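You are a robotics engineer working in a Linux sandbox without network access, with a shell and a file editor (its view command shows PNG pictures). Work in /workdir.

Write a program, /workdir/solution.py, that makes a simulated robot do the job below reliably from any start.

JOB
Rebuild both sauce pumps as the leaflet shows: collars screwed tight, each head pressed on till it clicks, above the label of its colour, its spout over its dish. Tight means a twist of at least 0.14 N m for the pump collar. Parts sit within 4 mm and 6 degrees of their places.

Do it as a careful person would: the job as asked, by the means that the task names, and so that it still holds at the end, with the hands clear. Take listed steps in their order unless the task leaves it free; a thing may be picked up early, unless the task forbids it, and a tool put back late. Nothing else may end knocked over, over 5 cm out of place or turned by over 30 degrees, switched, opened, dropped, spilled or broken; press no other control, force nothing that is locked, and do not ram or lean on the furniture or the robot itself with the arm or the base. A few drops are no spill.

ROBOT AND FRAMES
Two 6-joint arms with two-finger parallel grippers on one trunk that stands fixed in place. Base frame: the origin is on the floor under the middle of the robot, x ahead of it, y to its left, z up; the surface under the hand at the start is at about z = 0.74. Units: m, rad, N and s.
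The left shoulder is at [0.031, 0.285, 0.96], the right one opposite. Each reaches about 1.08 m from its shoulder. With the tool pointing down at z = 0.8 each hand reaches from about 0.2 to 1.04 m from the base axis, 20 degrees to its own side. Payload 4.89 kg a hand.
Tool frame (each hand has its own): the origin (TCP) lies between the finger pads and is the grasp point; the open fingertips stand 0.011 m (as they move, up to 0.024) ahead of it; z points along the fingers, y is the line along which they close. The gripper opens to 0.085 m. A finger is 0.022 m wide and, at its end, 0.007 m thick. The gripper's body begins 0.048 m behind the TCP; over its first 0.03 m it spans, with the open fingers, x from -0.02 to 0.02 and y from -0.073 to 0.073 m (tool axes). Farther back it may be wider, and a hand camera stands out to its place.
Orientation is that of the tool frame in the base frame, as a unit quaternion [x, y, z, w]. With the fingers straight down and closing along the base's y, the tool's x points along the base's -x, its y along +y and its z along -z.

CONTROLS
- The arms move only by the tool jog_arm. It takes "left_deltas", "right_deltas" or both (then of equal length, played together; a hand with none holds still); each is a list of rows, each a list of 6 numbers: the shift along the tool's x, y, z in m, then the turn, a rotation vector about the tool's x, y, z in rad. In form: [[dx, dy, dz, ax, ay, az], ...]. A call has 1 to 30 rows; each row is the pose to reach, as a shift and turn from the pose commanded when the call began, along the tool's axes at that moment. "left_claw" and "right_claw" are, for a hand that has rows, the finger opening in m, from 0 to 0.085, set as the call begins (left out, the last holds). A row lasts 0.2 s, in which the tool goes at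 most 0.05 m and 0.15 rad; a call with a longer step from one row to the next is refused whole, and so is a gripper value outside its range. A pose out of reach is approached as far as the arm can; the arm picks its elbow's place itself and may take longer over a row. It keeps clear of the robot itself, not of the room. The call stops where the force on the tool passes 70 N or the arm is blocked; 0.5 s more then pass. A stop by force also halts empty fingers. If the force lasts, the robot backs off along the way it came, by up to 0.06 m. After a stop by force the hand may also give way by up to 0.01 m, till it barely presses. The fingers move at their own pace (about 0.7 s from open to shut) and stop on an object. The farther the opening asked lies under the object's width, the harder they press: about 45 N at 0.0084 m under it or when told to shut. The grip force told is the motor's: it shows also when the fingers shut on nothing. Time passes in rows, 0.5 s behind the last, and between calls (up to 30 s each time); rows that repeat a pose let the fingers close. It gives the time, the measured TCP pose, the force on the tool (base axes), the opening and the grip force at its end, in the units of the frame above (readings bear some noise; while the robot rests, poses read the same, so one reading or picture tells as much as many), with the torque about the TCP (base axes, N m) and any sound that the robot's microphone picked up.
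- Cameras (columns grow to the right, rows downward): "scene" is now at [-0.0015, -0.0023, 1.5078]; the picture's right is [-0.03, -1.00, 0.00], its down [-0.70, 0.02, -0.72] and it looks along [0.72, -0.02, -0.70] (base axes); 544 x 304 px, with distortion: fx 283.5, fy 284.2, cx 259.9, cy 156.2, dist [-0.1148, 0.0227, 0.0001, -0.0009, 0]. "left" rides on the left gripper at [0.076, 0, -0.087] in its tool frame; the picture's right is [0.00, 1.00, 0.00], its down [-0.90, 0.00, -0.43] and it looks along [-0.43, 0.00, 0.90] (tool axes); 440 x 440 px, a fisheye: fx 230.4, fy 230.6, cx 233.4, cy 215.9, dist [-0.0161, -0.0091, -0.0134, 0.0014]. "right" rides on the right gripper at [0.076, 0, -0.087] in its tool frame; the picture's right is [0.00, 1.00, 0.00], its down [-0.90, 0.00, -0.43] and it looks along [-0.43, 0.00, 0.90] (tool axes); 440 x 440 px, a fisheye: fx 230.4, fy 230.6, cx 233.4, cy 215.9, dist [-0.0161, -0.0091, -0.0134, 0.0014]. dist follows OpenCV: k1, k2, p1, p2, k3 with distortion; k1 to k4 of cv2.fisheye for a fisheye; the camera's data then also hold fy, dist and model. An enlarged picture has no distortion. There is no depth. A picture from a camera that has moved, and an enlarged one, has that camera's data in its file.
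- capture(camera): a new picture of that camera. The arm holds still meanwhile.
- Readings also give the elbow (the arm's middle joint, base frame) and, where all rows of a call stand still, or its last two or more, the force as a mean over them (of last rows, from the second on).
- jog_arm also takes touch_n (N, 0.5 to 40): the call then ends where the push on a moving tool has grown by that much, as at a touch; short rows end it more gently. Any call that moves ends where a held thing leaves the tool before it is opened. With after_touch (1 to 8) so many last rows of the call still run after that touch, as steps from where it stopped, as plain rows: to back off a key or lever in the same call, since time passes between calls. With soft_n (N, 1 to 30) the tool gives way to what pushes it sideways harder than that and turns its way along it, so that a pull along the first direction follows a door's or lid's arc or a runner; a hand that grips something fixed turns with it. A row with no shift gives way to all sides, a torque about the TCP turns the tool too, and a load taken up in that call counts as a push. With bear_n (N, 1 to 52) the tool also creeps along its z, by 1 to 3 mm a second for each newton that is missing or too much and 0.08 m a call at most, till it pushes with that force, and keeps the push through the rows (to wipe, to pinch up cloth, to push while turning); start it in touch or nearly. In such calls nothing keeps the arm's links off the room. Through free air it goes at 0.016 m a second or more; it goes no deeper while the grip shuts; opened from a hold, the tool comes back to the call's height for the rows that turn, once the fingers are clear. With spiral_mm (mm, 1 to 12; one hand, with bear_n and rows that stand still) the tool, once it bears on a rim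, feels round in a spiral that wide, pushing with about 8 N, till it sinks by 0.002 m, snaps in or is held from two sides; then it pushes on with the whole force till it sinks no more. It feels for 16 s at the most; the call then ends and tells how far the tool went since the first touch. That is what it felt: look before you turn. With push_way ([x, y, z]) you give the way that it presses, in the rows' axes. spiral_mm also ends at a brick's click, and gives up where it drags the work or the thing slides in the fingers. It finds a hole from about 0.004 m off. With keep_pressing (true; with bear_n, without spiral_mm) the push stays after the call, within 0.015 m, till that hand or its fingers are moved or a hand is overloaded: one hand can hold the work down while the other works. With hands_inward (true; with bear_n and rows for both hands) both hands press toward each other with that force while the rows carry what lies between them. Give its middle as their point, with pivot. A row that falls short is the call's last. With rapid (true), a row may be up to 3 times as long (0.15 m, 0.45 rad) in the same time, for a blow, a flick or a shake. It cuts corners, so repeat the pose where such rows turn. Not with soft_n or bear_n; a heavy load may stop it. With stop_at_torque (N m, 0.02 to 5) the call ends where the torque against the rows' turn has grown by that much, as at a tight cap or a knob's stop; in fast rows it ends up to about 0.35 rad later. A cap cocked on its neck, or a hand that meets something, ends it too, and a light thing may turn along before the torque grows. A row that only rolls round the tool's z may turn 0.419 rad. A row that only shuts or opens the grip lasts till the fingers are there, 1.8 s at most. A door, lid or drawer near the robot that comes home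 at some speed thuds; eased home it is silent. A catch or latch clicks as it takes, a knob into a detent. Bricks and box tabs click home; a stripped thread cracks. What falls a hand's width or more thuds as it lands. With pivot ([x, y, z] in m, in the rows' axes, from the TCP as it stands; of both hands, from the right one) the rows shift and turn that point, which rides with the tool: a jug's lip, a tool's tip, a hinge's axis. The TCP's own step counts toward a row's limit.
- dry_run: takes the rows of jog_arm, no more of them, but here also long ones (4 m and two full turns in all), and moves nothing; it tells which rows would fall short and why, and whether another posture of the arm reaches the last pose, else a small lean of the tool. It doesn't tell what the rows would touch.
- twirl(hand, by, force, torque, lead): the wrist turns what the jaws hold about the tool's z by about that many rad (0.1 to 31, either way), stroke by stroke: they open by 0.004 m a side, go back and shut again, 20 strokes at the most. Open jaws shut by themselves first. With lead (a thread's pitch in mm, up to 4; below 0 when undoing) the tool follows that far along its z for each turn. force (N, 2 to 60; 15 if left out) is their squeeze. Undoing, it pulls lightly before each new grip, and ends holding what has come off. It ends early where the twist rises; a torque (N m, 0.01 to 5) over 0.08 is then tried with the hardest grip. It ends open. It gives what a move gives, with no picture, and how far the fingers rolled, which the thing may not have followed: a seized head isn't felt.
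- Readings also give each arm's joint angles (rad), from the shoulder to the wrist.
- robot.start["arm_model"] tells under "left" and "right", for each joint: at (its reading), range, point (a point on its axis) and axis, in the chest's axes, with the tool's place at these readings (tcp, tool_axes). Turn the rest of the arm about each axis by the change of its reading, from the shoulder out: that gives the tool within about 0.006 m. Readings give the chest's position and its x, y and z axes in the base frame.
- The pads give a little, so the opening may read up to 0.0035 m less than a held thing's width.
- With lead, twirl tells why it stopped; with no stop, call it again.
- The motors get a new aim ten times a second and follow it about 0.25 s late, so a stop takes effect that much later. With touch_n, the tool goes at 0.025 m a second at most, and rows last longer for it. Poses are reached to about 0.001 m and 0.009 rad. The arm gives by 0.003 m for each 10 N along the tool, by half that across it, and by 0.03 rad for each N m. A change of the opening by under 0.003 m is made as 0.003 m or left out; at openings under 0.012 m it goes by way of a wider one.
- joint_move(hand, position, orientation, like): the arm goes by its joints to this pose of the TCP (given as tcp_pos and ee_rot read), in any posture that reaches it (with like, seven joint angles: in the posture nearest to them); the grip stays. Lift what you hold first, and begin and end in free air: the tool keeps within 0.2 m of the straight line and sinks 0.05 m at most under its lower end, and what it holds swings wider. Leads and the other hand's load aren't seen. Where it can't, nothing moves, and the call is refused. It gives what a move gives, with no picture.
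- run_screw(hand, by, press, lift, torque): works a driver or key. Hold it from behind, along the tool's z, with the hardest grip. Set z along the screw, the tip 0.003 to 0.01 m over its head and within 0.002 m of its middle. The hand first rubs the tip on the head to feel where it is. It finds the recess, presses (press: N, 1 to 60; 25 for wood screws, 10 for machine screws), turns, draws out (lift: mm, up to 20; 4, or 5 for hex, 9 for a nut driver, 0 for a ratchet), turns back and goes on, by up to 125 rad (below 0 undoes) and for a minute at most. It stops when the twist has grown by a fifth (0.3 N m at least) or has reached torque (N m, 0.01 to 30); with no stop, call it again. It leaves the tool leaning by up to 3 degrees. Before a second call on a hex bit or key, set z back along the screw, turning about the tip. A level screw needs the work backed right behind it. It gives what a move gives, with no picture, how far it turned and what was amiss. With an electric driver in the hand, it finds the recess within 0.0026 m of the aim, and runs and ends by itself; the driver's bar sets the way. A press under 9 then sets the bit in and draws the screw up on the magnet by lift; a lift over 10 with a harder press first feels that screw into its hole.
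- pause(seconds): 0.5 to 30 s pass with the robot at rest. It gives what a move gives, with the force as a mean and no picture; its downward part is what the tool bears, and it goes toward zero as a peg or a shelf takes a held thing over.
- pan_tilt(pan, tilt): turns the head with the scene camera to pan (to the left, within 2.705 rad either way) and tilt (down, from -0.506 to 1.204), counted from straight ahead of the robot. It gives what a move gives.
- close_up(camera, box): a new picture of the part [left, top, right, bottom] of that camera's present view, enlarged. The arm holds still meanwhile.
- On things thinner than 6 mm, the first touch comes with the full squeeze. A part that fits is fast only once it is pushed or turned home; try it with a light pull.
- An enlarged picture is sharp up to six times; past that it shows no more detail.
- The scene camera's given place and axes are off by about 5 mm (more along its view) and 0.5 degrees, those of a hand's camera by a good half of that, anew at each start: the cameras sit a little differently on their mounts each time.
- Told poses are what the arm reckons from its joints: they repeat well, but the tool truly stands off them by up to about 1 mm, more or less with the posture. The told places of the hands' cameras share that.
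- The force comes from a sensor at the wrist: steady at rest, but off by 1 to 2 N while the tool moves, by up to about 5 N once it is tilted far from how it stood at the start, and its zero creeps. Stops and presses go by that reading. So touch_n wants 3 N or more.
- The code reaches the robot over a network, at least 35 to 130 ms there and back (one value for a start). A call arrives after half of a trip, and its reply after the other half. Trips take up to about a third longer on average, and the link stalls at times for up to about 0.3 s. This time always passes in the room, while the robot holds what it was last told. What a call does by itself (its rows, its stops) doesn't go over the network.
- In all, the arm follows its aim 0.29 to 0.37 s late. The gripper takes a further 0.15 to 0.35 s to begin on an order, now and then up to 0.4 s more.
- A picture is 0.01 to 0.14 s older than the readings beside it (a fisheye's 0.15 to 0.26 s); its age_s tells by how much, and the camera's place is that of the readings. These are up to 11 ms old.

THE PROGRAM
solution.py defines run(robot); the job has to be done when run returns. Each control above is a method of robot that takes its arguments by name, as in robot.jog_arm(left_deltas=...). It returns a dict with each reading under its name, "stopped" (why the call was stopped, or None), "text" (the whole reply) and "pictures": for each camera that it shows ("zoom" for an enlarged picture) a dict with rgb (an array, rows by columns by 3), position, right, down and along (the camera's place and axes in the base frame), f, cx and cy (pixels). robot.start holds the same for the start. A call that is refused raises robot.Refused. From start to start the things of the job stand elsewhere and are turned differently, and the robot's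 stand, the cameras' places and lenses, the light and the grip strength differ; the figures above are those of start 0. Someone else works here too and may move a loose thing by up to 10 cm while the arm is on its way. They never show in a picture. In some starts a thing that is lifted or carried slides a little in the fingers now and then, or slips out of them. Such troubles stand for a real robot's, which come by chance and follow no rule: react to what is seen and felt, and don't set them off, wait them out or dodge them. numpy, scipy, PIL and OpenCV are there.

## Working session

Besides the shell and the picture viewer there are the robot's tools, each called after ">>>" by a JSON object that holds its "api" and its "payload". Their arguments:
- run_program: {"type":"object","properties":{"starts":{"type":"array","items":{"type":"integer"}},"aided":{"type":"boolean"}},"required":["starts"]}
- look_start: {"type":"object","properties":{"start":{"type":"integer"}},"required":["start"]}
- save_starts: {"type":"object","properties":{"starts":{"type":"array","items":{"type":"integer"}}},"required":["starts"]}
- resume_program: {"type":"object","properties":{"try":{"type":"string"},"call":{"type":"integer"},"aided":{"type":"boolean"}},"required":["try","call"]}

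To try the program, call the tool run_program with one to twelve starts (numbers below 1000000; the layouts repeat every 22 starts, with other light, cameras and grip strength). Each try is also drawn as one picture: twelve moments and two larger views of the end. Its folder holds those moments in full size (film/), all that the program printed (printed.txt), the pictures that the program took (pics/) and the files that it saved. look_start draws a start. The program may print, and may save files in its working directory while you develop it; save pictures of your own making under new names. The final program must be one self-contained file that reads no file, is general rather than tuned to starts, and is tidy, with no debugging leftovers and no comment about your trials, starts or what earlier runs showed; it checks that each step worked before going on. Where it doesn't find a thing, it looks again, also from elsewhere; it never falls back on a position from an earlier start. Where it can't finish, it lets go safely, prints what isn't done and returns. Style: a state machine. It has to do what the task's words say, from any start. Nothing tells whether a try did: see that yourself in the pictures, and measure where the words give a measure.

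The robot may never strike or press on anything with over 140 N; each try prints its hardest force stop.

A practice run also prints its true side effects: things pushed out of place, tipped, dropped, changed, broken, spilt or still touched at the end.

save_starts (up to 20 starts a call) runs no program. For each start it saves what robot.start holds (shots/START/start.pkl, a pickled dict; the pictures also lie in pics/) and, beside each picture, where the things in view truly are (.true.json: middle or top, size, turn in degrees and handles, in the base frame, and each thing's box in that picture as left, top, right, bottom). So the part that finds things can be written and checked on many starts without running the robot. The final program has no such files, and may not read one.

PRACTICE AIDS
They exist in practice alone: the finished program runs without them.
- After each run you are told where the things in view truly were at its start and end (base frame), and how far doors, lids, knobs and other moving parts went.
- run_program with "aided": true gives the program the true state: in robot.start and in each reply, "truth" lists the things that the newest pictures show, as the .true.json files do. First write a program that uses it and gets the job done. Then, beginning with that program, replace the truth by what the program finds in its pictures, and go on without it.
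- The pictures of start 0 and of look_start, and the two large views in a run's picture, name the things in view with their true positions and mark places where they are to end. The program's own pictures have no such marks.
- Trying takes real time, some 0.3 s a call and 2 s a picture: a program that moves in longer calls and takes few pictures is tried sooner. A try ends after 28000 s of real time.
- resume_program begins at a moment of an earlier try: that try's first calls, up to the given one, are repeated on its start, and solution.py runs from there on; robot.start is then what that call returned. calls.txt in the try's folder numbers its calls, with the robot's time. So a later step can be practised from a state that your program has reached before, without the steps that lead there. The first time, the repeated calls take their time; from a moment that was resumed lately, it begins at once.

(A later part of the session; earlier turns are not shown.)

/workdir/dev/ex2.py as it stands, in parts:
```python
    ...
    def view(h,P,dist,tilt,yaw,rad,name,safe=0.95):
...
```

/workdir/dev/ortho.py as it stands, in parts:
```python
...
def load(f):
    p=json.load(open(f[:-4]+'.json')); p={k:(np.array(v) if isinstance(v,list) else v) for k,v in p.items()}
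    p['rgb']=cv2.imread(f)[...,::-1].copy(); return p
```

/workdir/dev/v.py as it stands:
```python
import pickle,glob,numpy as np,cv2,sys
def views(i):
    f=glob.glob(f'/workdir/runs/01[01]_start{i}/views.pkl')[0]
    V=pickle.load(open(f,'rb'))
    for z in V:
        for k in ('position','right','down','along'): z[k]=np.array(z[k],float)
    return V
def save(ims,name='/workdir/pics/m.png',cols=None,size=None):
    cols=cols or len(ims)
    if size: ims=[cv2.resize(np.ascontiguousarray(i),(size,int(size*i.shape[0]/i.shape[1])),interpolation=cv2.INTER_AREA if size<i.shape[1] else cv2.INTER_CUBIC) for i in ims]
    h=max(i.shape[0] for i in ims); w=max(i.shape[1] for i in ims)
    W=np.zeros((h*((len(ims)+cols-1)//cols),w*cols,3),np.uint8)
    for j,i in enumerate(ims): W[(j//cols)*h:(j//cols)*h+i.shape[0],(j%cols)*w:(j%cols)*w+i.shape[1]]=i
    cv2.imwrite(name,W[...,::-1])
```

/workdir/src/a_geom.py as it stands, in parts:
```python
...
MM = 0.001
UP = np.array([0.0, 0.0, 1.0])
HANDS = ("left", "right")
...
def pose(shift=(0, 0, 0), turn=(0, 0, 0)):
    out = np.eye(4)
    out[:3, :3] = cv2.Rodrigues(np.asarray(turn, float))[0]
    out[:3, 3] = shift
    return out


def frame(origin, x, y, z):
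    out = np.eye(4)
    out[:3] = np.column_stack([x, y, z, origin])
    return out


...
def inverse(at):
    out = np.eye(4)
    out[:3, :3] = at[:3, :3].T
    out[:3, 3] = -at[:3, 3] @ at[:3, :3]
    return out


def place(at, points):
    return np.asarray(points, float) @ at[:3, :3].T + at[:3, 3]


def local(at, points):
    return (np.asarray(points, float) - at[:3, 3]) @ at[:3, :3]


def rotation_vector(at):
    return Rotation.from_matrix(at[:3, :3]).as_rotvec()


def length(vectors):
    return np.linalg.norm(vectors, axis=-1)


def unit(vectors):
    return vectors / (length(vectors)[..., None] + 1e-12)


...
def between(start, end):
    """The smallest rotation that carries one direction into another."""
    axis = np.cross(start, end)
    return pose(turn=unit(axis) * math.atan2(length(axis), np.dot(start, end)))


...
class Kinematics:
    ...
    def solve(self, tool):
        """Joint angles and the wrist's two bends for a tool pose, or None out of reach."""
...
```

View /workdir/pics/m.png

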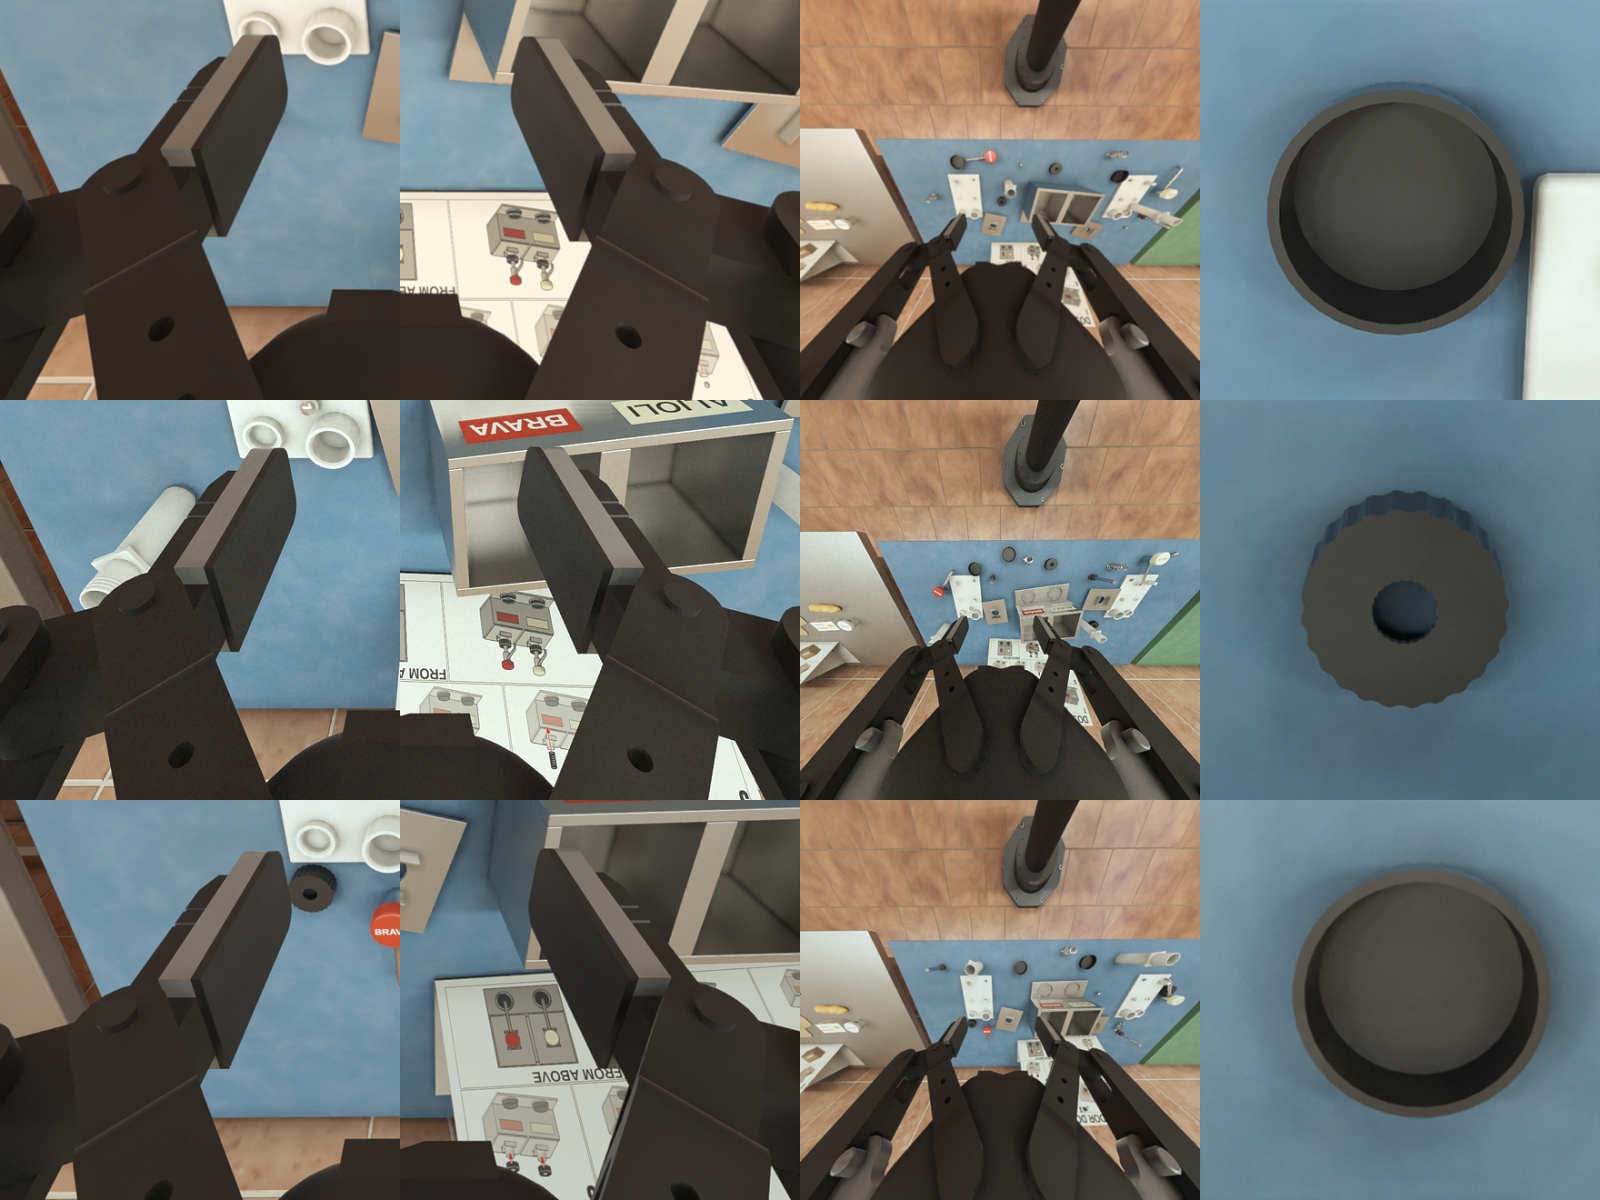

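View /workdir/pics/n.png

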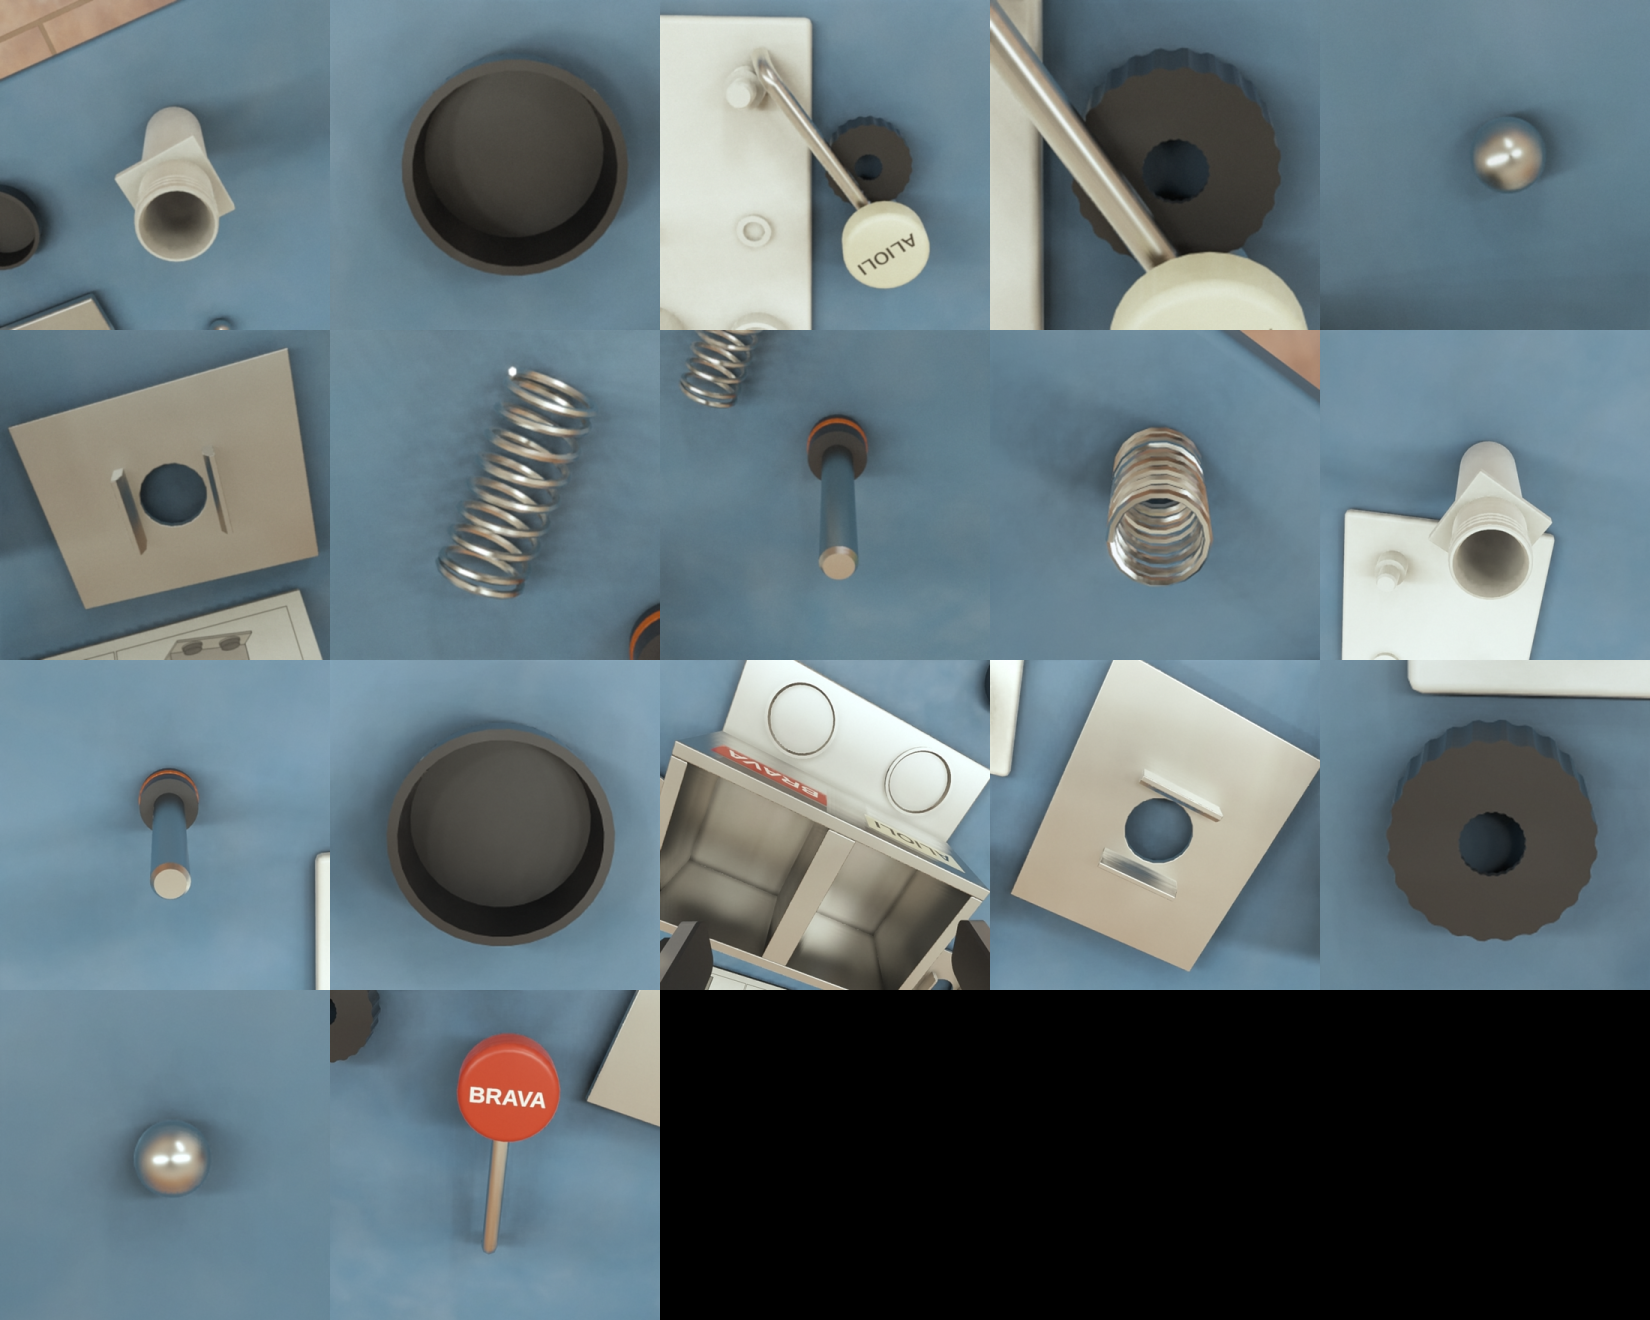

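```bash
cd /workdir && cat > src/b_solids.py <<'E'
# ---------------------------------------------------------------------------------------------
# Solids and shapes
# ---------------------------------------------------------------------------------------------

class Solids:
    """Boxes and cylinders, each with an optional bore along its own z."""

    def __init__(self, frames, halves, rounds, bores):
        self.frames = np.asarray(frames, float).reshape(-1, 4, 4)
        self.halves = np.asarray(halves, float).reshape(-1, 3)
        self.rounds = np.asarray(rounds, bool)
        self.bores = np.asarray(bores, float)

    def __add__(self, other):
        return Solids(*(np.concatenate(pair) for pair in zip(vars(self).values(), vars(other).values())))

    def moved(self, at):
        return Solids(at @ self.frames, self.halves, self.rounds, self.bores)

    def _inside(self, points):
        return (points[None] - self.frames[:, None, :3, 3]) @ self.frames[:, :3, :3]

    def distance(self, points):
        """Signed distance of each point from the nearest solid, bores left out of account."""
        inside = self._inside(points)
        over = np.abs(inside) - self.halves[:, None]
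        over[self.rounds, :, 0] = length(inside[self.rounds, :, :2]) - self.halves[self.rounds, :1]
        over[self.rounds, :, 1] = -1.0
        return (length(np.maximum(over, 0)) + np.minimum(over.max(axis=2), 0)).min(axis=0)

    def bottom(self):
        """Height of the lowest point."""
        sag = np.abs(self.frames[:, 2, :3]) * self.halves
        across = np.where(self.rounds, np.hypot(sag[:, 0], sag[:, 1]), sag[:, 0] + sag[:, 1])
        return (self.frames[:, 2, 3] - across - sag[:, 2]).min()

    def hide(self, eye, points, slack=0.4 * MM):
        """Which of the points cannot be seen from the eye."""
        start = self._inside(points)
        way = self._inside(eye[None]) - start + 1e-9
        half = np.maximum(self.halves - slack, 0)[:, None]
        ends = np.stack([(-half - start) / way, (half - start) / way])
        enter, leave = ends.min(axis=0).max(axis=2), ends.max(axis=0).min(axis=2)
        rate = (way[..., :2] ** 2).sum(axis=2)
        middle = -(start[..., :2] * way[..., :2]).sum(axis=2) / rate
        miss = (start[..., :2] ** 2).sum(axis=2) / rate - middle ** 2
        outer = np.where(self.rounds[:, None], np.sqrt(np.maximum(half[..., 0] ** 2 / rate - miss, 0)), np.inf)
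        inner = np.sqrt(np.maximum(np.where(self.bores > 0, self.bores + slack, 0)[:, None] ** 2 / rate - miss, 0))
        enter = np.maximum(np.maximum(enter, middle - outer), 0)
        leave = np.minimum(np.minimum(leave, middle + outer), 1)
        return ((enter < leave) & ((enter < middle - inner) | (leave > middle + inner))).any(axis=0)

    def skin(self, spacing=4 * MM):
        """Points spread over the outer surfaces."""
        out = []
        for at, half, is_round in zip(self.frames, self.halves, self.rounds):
            axes = [np.linspace(-1, 1, 2 + int(2 * h / spacing)) for h in half]
            grid = np.stack(np.meshgrid(*axes), axis=-1).reshape(-1, 3)
            grid = grid[np.abs(grid).max(axis=1) == 1]
            if is_round:
                grid[:, :2] = unit(grid[:, :2]) * np.abs(grid[:, :2]).max(axis=1, keepdims=True)
            out.append(place(at, grid * half))
        return np.concatenate(out)


NOTHING = Solids([], [], [], [])


def box(x, y, z, bore=0.0):
    """A box over three ranges, in millimetres like all dimensions of shapes."""
    spans = np.array([x, y, z], float) * MM
    return Solids(pose(spans.mean(axis=1)), np.ptp(spans, axis=1) / 2, [False], [bore * MM])


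def tube(radius, z, bore=0.0, at=(0, 0)):
    half = np.array([radius, radius, abs(z[1] - z[0]) / 2])
    return Solids(pose(np.array([*at, sum(z) / 2]) * MM), half * MM, [True], [bore * MM])


def bar(start, end, radius):
    way = np.subtract(end, start).astype(float)
    return tube(radius, (0, length(way))).moved(pose(np.multiply(start, MM)) @ between(UP, way))


def edge(points, tangents, wire):
    """Rows of point, tangent and wire radius. A wire shows as a contour on either side."""
    sides = (wire, -wire) if wire else (0.0,)
    return np.concatenate([np.column_stack([points * MM, unit(tangents), np.full(len(points), side * MM)])
                           for side in sides])


def line(start, end, count, wire=0.0):
    way = np.subtract(end, start).astype(float)
    return edge(start + way * ((np.arange(count) + 0.5) / count)[:, None], np.tile(way, (count, 1)), wire)


def oblong(x, y, z, count):
    corners = [(x[0], y[0], z), (x[1], y[0], z), (x[1], y[1], z), (x[0], y[1], z)]
    return np.concatenate([line(corners[i - 1], corners[i], count) for i in range(4)])


def circle(radius, z, count, wire=0.0, at=(0, 0)):
    angles = (np.arange(count) + 0.5) * 2 * math.pi / count
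    cos, sin = np.cos(angles), np.sin(angles)
    return edge(np.column_stack([at[0] + radius * cos, at[1] + radius * sin, np.full(count, z)]),
                np.column_stack([-sin, cos, np.zeros(count)]), wire)


def globe(radius, z, count):
    rows = circle(0, z, count, radius)[:count]
    return np.concatenate([rows, rows[:, [0, 1, 2, 3, 5, 4, 6]]])
E
cat > src/d_vision.py <<'E'
# ---------------------------------------------------------------------------------------------
# Fitting a shape's edges to pictures
# ---------------------------------------------------------------------------------------------

class View:
    """An enlarged picture with its camera pose and the solids that stand in its way."""

    def __init__(self, picture, camera, blockers=NOTHING):
        self.image = np.log(np.asarray(picture["rgb"], np.float32) + 12)
        self.focal = picture["f"]
        self.centre = np.array([picture["cx"], picture["cy"]]) - 0.5
        self.camera, self.eye, self.blockers = camera, camera[:3, 3], blockers

    def project(self, points):
        seen = local(self.camera, points)
        return (self.centre + self.focal * seen[..., :2] / np.maximum(seen[..., 2:], 1e-3)).astype(np.float32)

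    def covers(self, points, border=4):
        pixels = self.project(points)
        return ((pixels > border) & (pixels < np.array(self.image.shape[1::-1]) - 1 - border)).all(axis=-1)

    def sample(self, image, points):
        """Values of an image at a two-dimensional array of points."""
        return cv2.remap(image, self.project(points), None, cv2.INTER_LINEAR, borderMode=cv2.BORDER_REPLICATE)

    def outline(self, shape, at, around):
        """The shape's edge samples that this view shows: row numbers, points, tangents, normals."""
        centre, tangent, wire = place(at, shape.edges[:, :3]), shape.edges[:, 3:6] @ at[:3, :3].T, shape.edges[:, 6:]
        side = np.cross(tangent, self.eye - centre)
        apart = length(side)[:, None]
        sine = np.clip(wire / apart, -1, 1)
        normal = (side * np.sqrt(1 - sine ** 2) + np.cross(side, tangent) * sine) / apart
        point = centre + wire * normal
        rows = np.flatnonzero(self.covers(point) & (apart[:, 0] > 0.2 * length(self.eye - centre)))
        if len(rows):
            rows = rows[~(shape.solids.moved(at) + self.blockers + around).hide(self.eye, point[rows])]
        return rows, point[rows], tangent[rows], normal[rows]


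PROFILE = np.linspace(-1, 1, 41)


class Evidence:
    """The picture edges found across each visible edge sample of a shape at a guessed pose."""

    def __init__(self, shape, at, views, around, reach):
        parts = [self._measure(view, *view.outline(shape, at, around), reach) for view in views]
        parts = [part for part in parts if part is not None]
        self.count = sum(len(part[0]) for part in parts)
        if self.count:
            self.rows, self.points, self.normals, self.pixel, self.offsets, self.strengths = map(np.concatenate, zip(*parts))

    @staticmethod
    def _measure(view, rows, points, tangents, normals, reach):
        if len(rows) < 6:
            return None
        pixel = local(view.camera, points)[:, 2] / view.focal
        step = np.maximum(reach, 5 * pixel) * (PROFILE[1] - PROFILE[0])
        spread = max(1.0, 0.8 * float(np.median(step / pixel)))
        image = cv2.GaussianBlur(view.image, (0, 0), 0.7 * spread)
        across = points[:, None] + normals[:, None] * (step[:, None] * PROFILE / (PROFILE[1] - PROFILE[0]))[..., None]
        along = tangents * (1.5 * spread * pixel)[:, None]
        before, middle, after = (view.sample(image, across + k * along[:, None]) for k in (-1, 0, 1))
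        slope = length(np.gradient(before + middle + after, axis=1)) / 3 * (spread * pixel / step)[:, None]
        skew = length(after - before) / 3
        left, top, right = slope[:, :-2], slope[:, 1:-1], slope[:, 2:]
        power = np.maximum(top ** 2 - 2 * skew[:, 1:-1] ** 2, 0)
        strength = np.where((top > left) & (top >= right), power / (power + 0.025 ** 2), 0) * (0.6 + 0.4 * top / (top + 0.1))
        shift = np.clip(0.5 * (right - left) / np.maximum(2 * top - left - right, 1e-9), -0.5, 0.5)
        offset = (np.arange(top.shape[1]) - top.shape[1] // 2 + shift) * step[:, None]
        best = np.argsort(-strength, axis=1)[:, :5]
        return rows, points, normals, pixel, np.take_along_axis(offset, best, 1), np.take_along_axis(strength, best, 1)

    def levers(self, pivot):
        """How far each sample moves across its edge for a shift and turn in the pivot's axes."""
        normals = self.normals @ pivot[:3, :3]
        return np.hstack([normals, np.cross(local(pivot, self.points), normals)])

    def support(self, moves, width):
        """For each sample and picture edge, how well they meet after the samples' moves."""
        return self.strengths * np.exp(-0.5 * ((moves[..., None] - self.offsets) / width[:, None]) ** 2)


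class Fit:
    """The pose near a guess at which a shape's edges match the pictures best.

    The play gives the expected error of the guess: three shifts and three turns in the axes of
    the pivot. The score is the share of the visible edges that the pictures confirm.
    """

    def __init__(self, shape, guess, views, play, pivot=None, around=NOTHING, reach=6 * MM):
        pivot = guess if pivot is None else pivot
        play, change = np.asarray(play, float), np.zeros(6)
        random = np.random.default_rng(0)
        self.pose, self.score, self.count = guess, 0.0, 0
        for span in (reach, reach / 2, 1.5 * MM, 1.5 * MM):
            seen = Evidence(shape, self.pose, views, around, span)
            if seen.count < 12:
                return
            moved = pivot @ pose(change[:3] * play[:3])
            levers = seen.levers(moved) * play
            step = np.zeros(6)
            if span > 2 * MM:
                step = self._explore(seen, levers, change, span, random)
            for width in span * np.array([0.2, 0.2, 0.14, 0.14, 0.1, 0.1]):
                step = self._settle(seen, levers, change, step, np.maximum(width, 0.9 * seen.pixel))
            change = change + step
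            self.pose = pivot @ pose(change[:3] * play[:3], change[3:] * play[3:]) @ inverse(pivot) @ guess
        self.count, self.change = seen.count, change * play
        self.score = float(seen.support(levers @ step, np.maximum(0.35 * MM, 0.9 * seen.pixel)).max(axis=1).mean())

    @staticmethod
    def _explore(seen, levers, change, span, random):
        """A random search that narrows round its best trials."""
        width = np.maximum(0.18 * span, seen.pixel)
        scale = np.minimum(1.2, 0.45 * span / (np.sqrt((levers ** 2).mean(axis=0)) * 1.4 + 1e-9))
        table = seen.support(PROFILE[:, None] * span, width).max(axis=2)
        best = np.zeros((1, 6))
        for shrink in (1.0, 0.4, 0.2):
            trials = np.vstack([best, best[random.integers(len(best), size=500)] + random.normal(size=(500, 6)) * scale * shrink])
            cells = np.clip(np.rint((trials @ levers.T / span + 1) * (len(PROFILE) // 2)), 0, len(PROFILE) - 1).astype(int)
            merit = table[cells, np.arange(seen.count)].mean(axis=1) - 0.004 * ((trials + change) ** 2).sum(axis=1)
            best = trials[np.argsort(-merit)[:12]]
        return best[0]

    @staticmethod
    def _settle(seen, levers, change, step, width):
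        """One round of robust least squares."""
        support = seen.support(levers @ step, width)
        total = support.sum(axis=1)
        aim = (support * seen.offsets).sum(axis=1) / (total + 1e-9)
        weight = total / (total + 0.3) * np.minimum(total, 1) / width ** 2 * min(1.0, 30 / seen.count)
        return np.linalg.solve(levers.T * weight @ levers + np.eye(6), levers.T @ (weight * aim) - change)
E
cat > dev/lib.py <<'E'
import glob,sys,time,pickle
sys.path.insert(0,'/workdir/dev'); sys.path.insert(0,'/workdir')
from v import *
for _f in sorted(glob.glob('/workdir/src/*.py')): exec(compile(open(_f).read(),_f,'exec'))
np.set_printoptions(precision=2,suppress=True,linewidth=170)
def told(z):
    R=np.column_stack([z['right'],z['down'],z['along']]); U,_,Vt=np.linalg.svd(R); T=np.eye(4); T[:3,:3]=U@Vt; T[:3,3]=z['position']; return T
def draw(view,items,scale=1,around=None):
    im=np.clip(np.exp(view.image)-12,0,255).astype(np.uint8)
    im=cv2.resize(im,None,fx=scale,fy=scale,interpolation=cv2.INTER_CUBIC)
    for shape,at,col in items:
        rows,p,t,n=view.outline(shape,at,around or NOTHING)
        for u in view.project(p): cv2.circle(im,tuple(int(round(x*16)) for x in (u+0.5)*scale-0.5),int(16*0.9),col,-1,cv2.LINE_AA,4)
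    return im
E
cat > dev/t1.py <<'E'
from lib import *
class S: pass
dish=S(); dish.solids=tube(26,(2,17),23.5)+tube(26,(0,2)); dish.edges=np.concatenate([circle(26,17,48),circle(23.5,17,48)])
col=S(); col.solids=tube(20,(0,17),6.75); col.edges=np.concatenate([circle(20.6,17,96),circle(6.75,17,24)])
for i in (0,3):
  V=views(i)
  for h in HANDS:
    W=[z for z in V if z['hand']==h]
    M=np.array([inverse(z['tool'])@told(z) for z in W]); print(h,'mount',M[:,:3,3].mean(0)*1000,M[:,:3,3].std(0)*1000, np.mean([rotation_vector(m) for m in M],0)*1000)
    for z in W:
        if not z['name'].startswith('roll'): continue
        name=z['name'][5:]; c=min((t for t in z['truth'] if t['name']==name),key=lambda t:length(np.array(t['centre'][:2])-z['tool'][:2,3]))
        g=pose((*c['centre'][:2],c['foot_top_z'][0])); v=View(z,told(z)); sh=dish if 'dish' in name else col
        t0=time.time(); f=Fit(sh,g,[v],[4*MM,4*MM,0,0,0,0],reach=10*MM); t1=time.time()-t0
        print(name,round(z['f']),f.change[:3]*1000,round(f.score,2),f.count,round(t1,3))
E
cd dev && python t1.py
```

```text
left mount [ 75.26   0.83 -86.36] [0.2  0.32 0.16] [-347.76 -348.64 1542.7 ]
drip dish 1641 [ 1.64 -1.08  0.  ] 0.61 96 0.035
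drip dish 1641 [-2.43 -0.62  0.  ] 0.59 96 0.018
drip dish 1641 [-0.57  3.04  0.  ] 0.61 96 0.017
drip dish 1280 [-1.98  3.64  0.  ] 0.5 96 0.016
drip dish 1284 [ 3.01 -0.26  0.  ] 0.54 96 0.018
drip dish 1282 [-2.56 -1.26  0.  ] 0.45 96 0.015
drip dish 1516 [ 2.56 -2.15  0.  ] 0.53 96 0.019
drip dish 1507 [2.4  0.09 0.  ] 0.65 96 0.016
right mount [ 75.98   0.5  -85.81] [0.24 0.25 0.16] [-348.32 -348.82 1542.57]
drip dish 1641 [-1.27  0.82  0.  ] 0.85 96 0.018
drip dish 1641 [0.87 1.02 0.  ] 0.83 96 0.017
drip dish 1641 [ 0.07 -1.21  0.  ] 0.83 96 0.019
drip dish 1282 [ 0.74 -1.02  0.  ] 0.78 96 0.016
drip dish 1282 [-1.76  0.64  0.  ] 0.87 96 0.019
drip dish 1280 [1.07 1.61 0.  ] 0.82 96 0.016
drip dish 1510 [-2.54  0.95  0.  ] 0.85 96 0.018
drip dish 1513 [-1.15  0.39  0.  ] 0.82 96 0.018
left mount [ 75.23   0.84 -86.4 ] [0.21 0.25 0.12] [-348.9  -348.57 1544.01]
pump collar 1641 [2.16 2.91 0.  ] 0.46 120 0.02
pump collar 1641 [ 0.51 -2.68  0.  ] 0.48 120 0.019
pump collar 1641 [-3.21  0.94  0.  ] 0.46 120 0.018
pump collar 1280 [-2.38  0.84  0.  ] 0.47 120 0.02
pump collar 1282 [1.36 2.4  0.  ] 0.42 120 0.019
pump collar 1282 [ 0.35 -2.17  0.  ] 0.46 120 0.019
pump collar 1513 [1.02 2.19 0.  ] 0.5 120 0.017
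pump collar 1510 [2.66 2.23 0.  ] 0.47 120 0.02
right mount [ 75.9    0.57 -85.78] [0.19 0.34 0.21] [-349.47 -348.75 1543.34]
drip dish 1641 [0.12 1.43 0.  ] 0.83 96 0.015
drip dish 1641 [ 1.84 -1.67  0.  ] 0.82 96 0.018
drip dish 1641 [-1.79 -1.76  0.  ] 0.82 96 0.016
drip dish 1282 [-1.8  -0.94  0.  ] 0.77 96 0.021
drip dish 1282 [0.91 0.96 0.  ] 0.83 96 0.016
drip dish 1282 [ 1.41 -2.58  0.  ] 0.79 96 0.017
drip dish 1513 [0.38 1.84 0.  ] 0.86 96 0.016Traceback (most recent call last):
  File "/workdir/dev/t1.py", line 15, in <module>
    print(name,round(z['f']),f.change[:3]*1000,round(f.score,2),f.count,round(t1,3))
                             ^^^^^^^^
AttributeError: 'Fit' object has no attribute 'change'
```

```bash
cd /workdir/dev && sed -i 's/self.pose, self.score, self.count = guess, 0.0, 0/self.pose, self.change, self.score, self.count = guess, np.zeros(6), 0.0, 0/' ../src/d_vision.py && cat > calib.py <<'E'
from lib import *
from scipy.optimize import least_squares
class S: pass
dish=S(); dish.solids=tube(26,(2,17),23.5)+tube(26,(0,2)); dish.edges=np.concatenate([circle(26,17,48),circle(23.5,17,48)])
col=S(); col.solids=tube(20,(0,17),6.75); col.edges=np.concatenate([circle(20.6,17,96),circle(6.75,17,24)])
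out={}
for i in range(20):
  V=views(i)
  for h in HANDS:
    W=[z for z in V if z['hand']==h and z['name'].startswith('roll')]
    name=W[0]['name'][5:]; c=min((t for t in W[0]['truth'] if t['name']==name),key=lambda t:length(np.array(t['centre'][:2])-W[0]['tool'][:2,3]))
    g=pose((*c['centre'][:2],c['foot_top_z'][0])); sh=dish if 'dish' in name else col
    obs=[]
    for z in W:
        v=View(z,told(z)); f=Fit(sh,g,[v],[4*MM,4*MM,4*MM,0,0,0],reach=10*MM)
        if f.score>0.5 and f.count>0.9*len(sh.edges): obs.append((told(z),local(told(z),place(f.pose,[0,0,0.017])),f.score))
    top=g[2,3]+0.017
    def res(p):
        E=pose(p[:3]*MM,p[3:6]*1e-3); P=np.array([g[0,3]+p[6]*MM,g[1,3]+p[7]*MM,top]); r=[]
        for C,q,s in obs:
            e=local(C@E,P); r+=list((e[:2]/e[2]-q[:2]/q[2])*q[2]/0.15e-3)+[(length(e)-length(q)*(1+p[8]*1e-3))/0.6e-3]
        return np.r_[r,p[:3]/3,p[3:6]/5,p[8]/20]
    s=least_squares(res,np.zeros(9),loss='soft_l1'); sd=np.sqrt(np.diag(np.linalg.inv(s.jac.T@s.jac)))
    out[i,h]=s.x
    print(i,h[0],name[-4:],len(obs),np.round(s.x,1),'rms',round(float(np.sqrt((s.fun[:-7]**2).mean())),2), 'sd',np.round(sd[:6],1) if i<2 else '')
pickle.dump(out,open('calib.pkl','wb'))
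E
python calib.py
```

```text
0 l dish 8 [-0.5 -4.2  1.9 -4.4  4.5  1.2 -0.6  0.4  4.8] rms 0.93 sd [0.4 0.3 0.3 1.1 1.4 1.1]
0 r dish 8 [-0.2  2.1 -0.2  2.   0.5 -6.  -0.1  0.3  4.1] rms 0.76 sd [0.4 0.3 0.4 1.1 1.3 1.5]
1 l dish 8 [-0.2 -0.1 -3.   1.5 -2.5  1.7 -0.1  0.4  6.1] rms 1.03 sd [0.4 0.4 0.6 1.2 1.2 1.4]
1 r dish 8 [-2.2 -0.2 -4.4  0.3 -2.8 -4.5 -0.3  0.9  7.1] rms 0.69 sd [0.4 0.3 0.4 1.  1.3 1.6]
2 l llar 8 [-3.  -2.5 -4.1  1.8  1.8 -3.6 -0.4 -0.4  7.9] rms 1.15 sd 
2 r llar 8 [ 0.7 -1.1 -4.  -1.3 -8.8 -2.  -0.8 -1.  16. ] rms 1.13 sd 
3 l llar 8 [-1.5 -0.8 -0.5  3.5 -0.1 -8.7 -0.2  0.3 13. ] rms 0.95 sd 
3 r dish 8 [-1.  -2.  -1.7 -6.1 -3.4  2.1  0.  -0.7  7.2] rms 0.82 sd 
4 l llar 8 [-1.3 -0.5  2.3  5.5  0.7 -2.   0.4  0.5 10.2] rms 0.97 sd 
4 r dish 8 [-3.  -3.5  1.  -2.8  1.4 -2.9 -0.1  0.   7. ] rms 0.73 sd 
5 l llar 8 [-1.8 -2.1  3.9  5.9  3.1  4.8 -0.5 -0.   7.9] rms 1.11 sd 
5 r dish 8 [ 2.9 -1.5 -7.5 -1.2  1.2  0.4 -0.3  0.1  8.5] rms 0.67 sd 
6 l dish 8 [ 2.7 -2.9 -3.2  0.3 -4.2 -2.4 -0.2  0.7  6. ] rms 0.92 sd 
6 r dish 8 [-2.8 -0.1  1.3 -3.7 -2.2 -0.8  0.2  0.6  7.2] rms 0.55 sd 
7 l dish 8 [-3.3  1.8  2.9  0.2 -6.7 -3.7  1.2 -0.4  6.3] rms 0.74 sd 
7 r dish 8 [-1.9 -0.5  3.9  0.5 -0.4  2.5 -0.2 -0.3  7.2] rms 0.69 sd 
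8 l dish 8 [-2.8 -1.2 -4.2  1.8  2.1  0.1 -0.2  1.   7.8] rms 0.41 sd 
8 r dish 8 [ 0.9 -0.3 -2.1  2.4  1.5  0.5  0.2  0.2  6.7] rms 0.95 sd 
9 l llar 8 [-2.   2.3  0.2 -0.9  1.7  1.7  0.4 -0.4  7.6] rms 0.6 sd 
9 r llar 8 [-1.1  0.8 -1.2  5.5  3.6 -3.1  0.3 -1.1 12.5] rms 0.72 sd 
10 l dish 8 [-0.7 -0.9  1.1 -2.3  0.6  3.6  1.5 -0.1  7. ] rms 1.56 sd 
10 r llar 8 [-2.6 -1.7 -0.2 -2.   1.4  1.2  0.2  0.8 14.3] rms 1.07 sd 
11 l dish 8 [-2.4 -1.2  1.   0.4 -3.3  3.4 -0.6  0.1  4.7] rms 0.7 sd 
11 r llar 8 [-0.2 -0.2  6.9  3.7  0.7  0.4 -0.2  0.1  5.3] rms 0.71 sd 
12 l llar 8 [ 1.5 -3.9 -3.2 -4.   0.9  2.1  0.3 -0.3  9.8] rms 0.89 sd 
12 r dish 8 [-3.9  2.1  0.2 -2.   0.3 -0.9  0.5  0.4  7.2] rms 0.4 sd 
13 l llar 8 [-0.7 -2.2  3.4  2.5  1.3  3.9  0.6  0.5  7.3] rms 1.1 sd 
13 r dish 8 [ 1.3  0.3 -1.6 -2.8  1.  -0.3  0.1 -0.5  6.8] rms 0.84 sd 
14 l llar 8 [-2.1  0.2  1.   0.2 -0.  -4.7 -0.5 -0.3 10.1] rms 0.66 sd 
14 r dish 8 [ 1.3 -1.8 -5.7 -4.4  1.8  1.1 -0.8  0.4  7.6] rms 0.84 sd 
15 l dish 8 [ 2.2 -4.6  0.1  4.7 -1.9 -2.  -0.8  0.3  5.1] rms 0.5 sd 
15 r dish 8 [-3.4 -0.3 -3.6  2.8  2.1  1.1 -0.4 -0.4  5.7] rms 0.82 sd 
16 l dish 8 [-1.   0.9 -3.2 -4.4  3.   8.8  0.4  0.2  6.9] rms 0.81 sd 
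16 r llar 8 [-0.9  2.9 -0.7  1.6 -1.3 -4.1  0.2  0.1 12.6] rms 0.87 sd 
17 l llar 8 [-1.  -0.7 -1.5 -2.5  1.1 -1.8  0.3  0.4 10.7] rms 0.95 sd 
17 r dish 8 [-2.8  0.4 -0.5  2.6  2.  -4.1 -0.5  0.3  3.9] rms 0.78 sd 
18 l llar 8 [-0.1  0.2 -1.  -0.7  2.5 -2.  -1.  -1.6 12.7] rms 0.89 sd 
18 r llar 8 [-1.2  2.1 -5.4 -1.3 -8.3  5.1  0.1  0.  18.4] rms 0.89 sd 
19 l llar 8 [-1.6 -1.5 -8.4 -2.   2.4 -1.2 -0.3  0.4 21.7] rms 0.87 sd 
19 r dish 8 [-0.4 -0.8 -2.1  1.3  1.5 -3.2 -0.6  0.1  8.5] rms 0.71 sd 
```

```bash
cd /workdir/dev && cat >> lib.py <<'E'
_CAL=pickle.load(open('/workdir/dev/calib.pkl','rb'))
def E_of(i,h): p=_CAL[i,h]; return pose(p[:3]*MM,p[3:6]*1e-3)
def mount_of(V,h):
    M=np.array([inverse(z['tool'])@told(z) for z in V if z['hand']==h]); T=np.eye(4); T[:3,3]=M[:,:3,3].mean(0); T[:3,:3]=Rotation.from_matrix(M[:,:3,:3]).mean().as_matrix(); return T
def cview(i,z): return View(z,told(z)@E_of(i,z['hand']))
def ortho(view,at,xr,yr,res,grid=5,gain=1):
    xs=np.arange(xr[0],xr[1],res); ys=np.arange(yr[1],yr[0],-res); X,Y=np.meshgrid(xs,ys)
    P=place(at,np.stack([X,Y,0*X],-1)*MM)
    im=np.clip((np.exp(view.sample(view.image,P))-12)*gain,0,255).astype(np.uint8); ov=im.copy()
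    for k in range(int(np.ceil(xr[0]/grid)),int(xr[1]/grid)+1): c=int(round((k*grid-xr[0])/res)); cv2.line(ov,(c,0),(c,len(ys)),(255,255,0),1)
    for k in range(int(np.ceil(yr[0]/grid)),int(yr[1]/grid)+1): c=int(round((yr[1]-k*grid)/res)); cv2.line(ov,(0,c),(len(xs),c),(255,255,0),1)
    im=cv2.addWeighted(im,0.8,ov,0.2,0)
    for k in range(int(np.ceil(xr[0]/grid)),int(xr[1]/grid)+1):
        if k%2==0: cv2.putText(im,str(k*grid),(int((k*grid-xr[0])/res)-8,10),0,0.35,(255,0,0),1)
    for k in range(int(np.ceil(yr[0]/grid)),int(yr[1]/grid)+1):
        if k%2==0: cv2.putText(im,str(k*grid),(0,int((yr[1]-k*grid)/res)+3),0,0.35,(255,0,0),1)
    return im
E
cat > t2.py <<'E'
from lib import *
ims=[]
for i,h in ((0,'right'),(5,'right'),(19,'left')):
  V=views(i); M=mount_of(V,h)@E_of(i,h)
  for n,xr in (('fingerL',(-75,-25)),('fingerR',(25,75))):
    z=[z for z in V if z['name']==n and z['hand']==h][0]
    ims.append(ortho(View(z,M),frame((0.011,0,0),(0,1,0),(0,0,1),(1,0,0)),xr,(-62,22),0.1,gain=2))
save(ims,cols=6,size=320)
save(ims[:2],name='../pics/n.png')
E
python t2.py
```

```text
(no output)
```

View /workdir/pics/n.png

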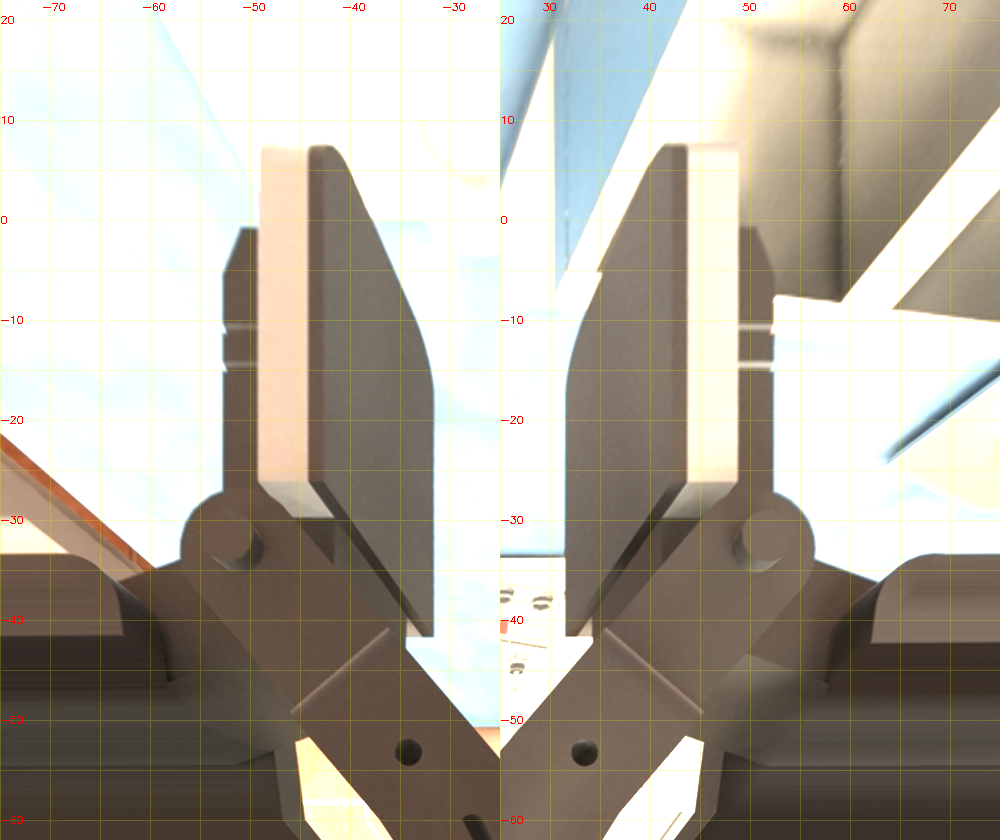

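```bash
cd /workdir/dev && cat > t3.py <<'E'
from lib import *
class S: pass
L=np.array([[11,43.9,-25,11,43.9,6],[11,49,-25,11,49,6],[11,44.5,-26.2,11,48.5,-26.2],[11,44,7.4,11,48.5,7.4],[-11,42.5,-25,-11,42.5,3],[-11,42.8,-26.2,-11,44,-26.2],[6.5,56.3,-21,6.5,56.3,-11],[6.5,53,5.3,6.5,54.2,5.3],[6.5,45,-26.2,6.5,48,-26.2]],float)
N=[12,12,8,8,16,5,6,4,5]
def shape(L):
    s=S(); s.solids=box((0,1),(0,1),(500,501))
    e=np.concatenate([line(l[:3],l[3:],n) for l,n in zip(L,N)]); s.edges=np.concatenate([e,e*[1,-1,1,1,-1,1,1]]); return s
G=np.tile(np.repeat(np.arange(len(N)),N),2)
D=[]
for i in range(20):
  V=views(i)
  for h in HANDS:
    D.append((i,h,mount_of(V,h),[z for z in V if z['name'] in('fingerL','fingerR') and z['hand']==h]))
for it in range(3):
  sh=shape(L); R=[[] for _ in N]; out=[]
  for i,h,M,Z in D:
    vs=[View(z,M) for z in Z]
    f=Fit(sh,np.eye(4),vs,[3*MM,3*MM,4*MM,.005,.005,.005],pivot=M,reach=10*MM)
    Mf=inverse(f.pose)@M; Mr=M@E_of(i,h)
    d=inverse(Mr)@Mf
    errs=[place(Mf@inverse(Mr),p)-p for p in (np.array([0,0,0.]),np.array([0,0,0.08]),np.array([0.05,0,0.3]))]
    out.append(np.r_[np.concatenate(errs)*1000,rotation_vector(d)*1000,f.score])
    ev=Evidence(sh,f.pose,vs,NOTHING,1.5*MM); su=ev.support(np.zeros(ev.count),np.full(ev.count,0.3*MM)); k=su.argmax(1); o=ev.offsets[np.arange(ev.count),k]; w=su.max(1)
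    for r,n,oo,ww in zip(ev.rows,ev.normals,o,w):
        m=np.array([1,1 if r<sum(N) else -1,1]); R[G[r]].append((*(n*m*oo*1000),ww))
  out=np.array(out); print('mean',out.mean(0)); print('sd  ',out.std(0)); print('max ',np.abs(out-out.mean(0)).max(0),out[:,-1].min())
  for g,r in enumerate(R):
    r=np.array(r); ok=r[:,3]>0.3; m=np.median(r[ok,:3],0); L[g]+=np.r_[m,m]
    if it==2: print(g,L[g],'sd',r[ok,:3].std(0),'found',round(ok.mean(),2))
print(out[0::2].mean(0)); print(out[1::2].mean(0))
ims=[]
for i,h,M,Z in D[:3]:
    vs=[View(z,M) for z in Z]; f=Fit(sh,np.eye(4),vs,[3*MM,3*MM,4*MM,.005,.005,.005],pivot=M,reach=10*MM)
    ims+=[draw(vs[0],[(sh,f.pose,(0,255,0))])[:300]]
save(ims)
E
python t3.py
```

```text
mean [-0.46 -0.02  0.47 -0.5  -0.02  0.47 -0.61  0.    0.49 -0.5  -0.37  0.65  0.87]
sd   [0.27 0.19 0.49 0.27 0.19 0.49 0.64 0.43 0.45 2.25 2.1  1.83 0.02]
max  [0.75 0.5  1.09 0.68 0.46 1.09 1.3  1.1  1.04 5.04 6.76 4.13 0.04] 0.8364388316514646
mean [-0.46 -0.02  0.48 -0.48 -0.03  0.48 -0.53 -0.02  0.49 -0.22 -0.41  0.59  0.9 ]
sd   [0.27 0.19 0.5  0.25 0.18 0.5  0.5  0.39 0.47 1.8  1.95 1.84 0.01]
max  [0.76 0.51 1.09 0.66 0.48 1.09 1.28 1.06 1.07 4.97 6.62 4.57 0.04] 0.8572110309223745
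mean [-0.46 -0.02  0.48 -0.45 -0.03  0.48 -0.43 -0.02  0.48  0.08 -0.4   0.58  0.9 ]
sd   [0.27 0.19 0.49 0.25 0.18 0.49 0.51 0.39 0.47 1.81 1.94 1.82 0.01]
max  [0.75 0.52 1.08 0.65 0.48 1.08 1.26 1.05 1.08 4.94 6.47 4.6  0.04] 0.85692232185706
0 [ 11.01  43.91 -25.    11.01  43.91   6.  ] sd [0.02 0.03 0.  ] found 1.0
1 [ 11.  49. -25.  11.  49.   6.] sd [0.03 0.03 0.  ] found 0.97
2 [ 10.94  44.5  -26.26  10.94  48.5  -26.26] sd [0.02 0.   0.02] found 1.0
3 [11.04 44.    7.43 11.04 48.5   7.43] sd [0.08 0.   0.05] found 0.97
4 [-10.99  42.52 -25.   -10.99  42.52   3.  ] sd [0.02 0.04 0.  ] found 1.0
5 [-10.96  42.8  -26.14 -10.96  44.   -26.14] sd [0.03 0.   0.04] found 1.0
6 [  6.48  56.28 -21.     6.48  56.28 -11.  ] sd [0.02 0.03 0.  ] found 1.0
7 [ 6.4  53.    5.22  6.4  54.2   5.22] sd [0.06 0.   0.04] found 0.99
8 [  6.66  45.   -26.01   6.66  48.   -26.01] sd [0.02 0.   0.02] found 1.0
[-0.48 -0.04  0.48 -0.47 -0.05  0.48 -0.43 -0.05  0.47  0.16 -0.44  0.57  0.9 ]
[-0.43 -0.    0.49 -0.43 -0.01  0.49 -0.43  0.01  0.49 -0.01 -0.37  0.59  0.9 ]
```

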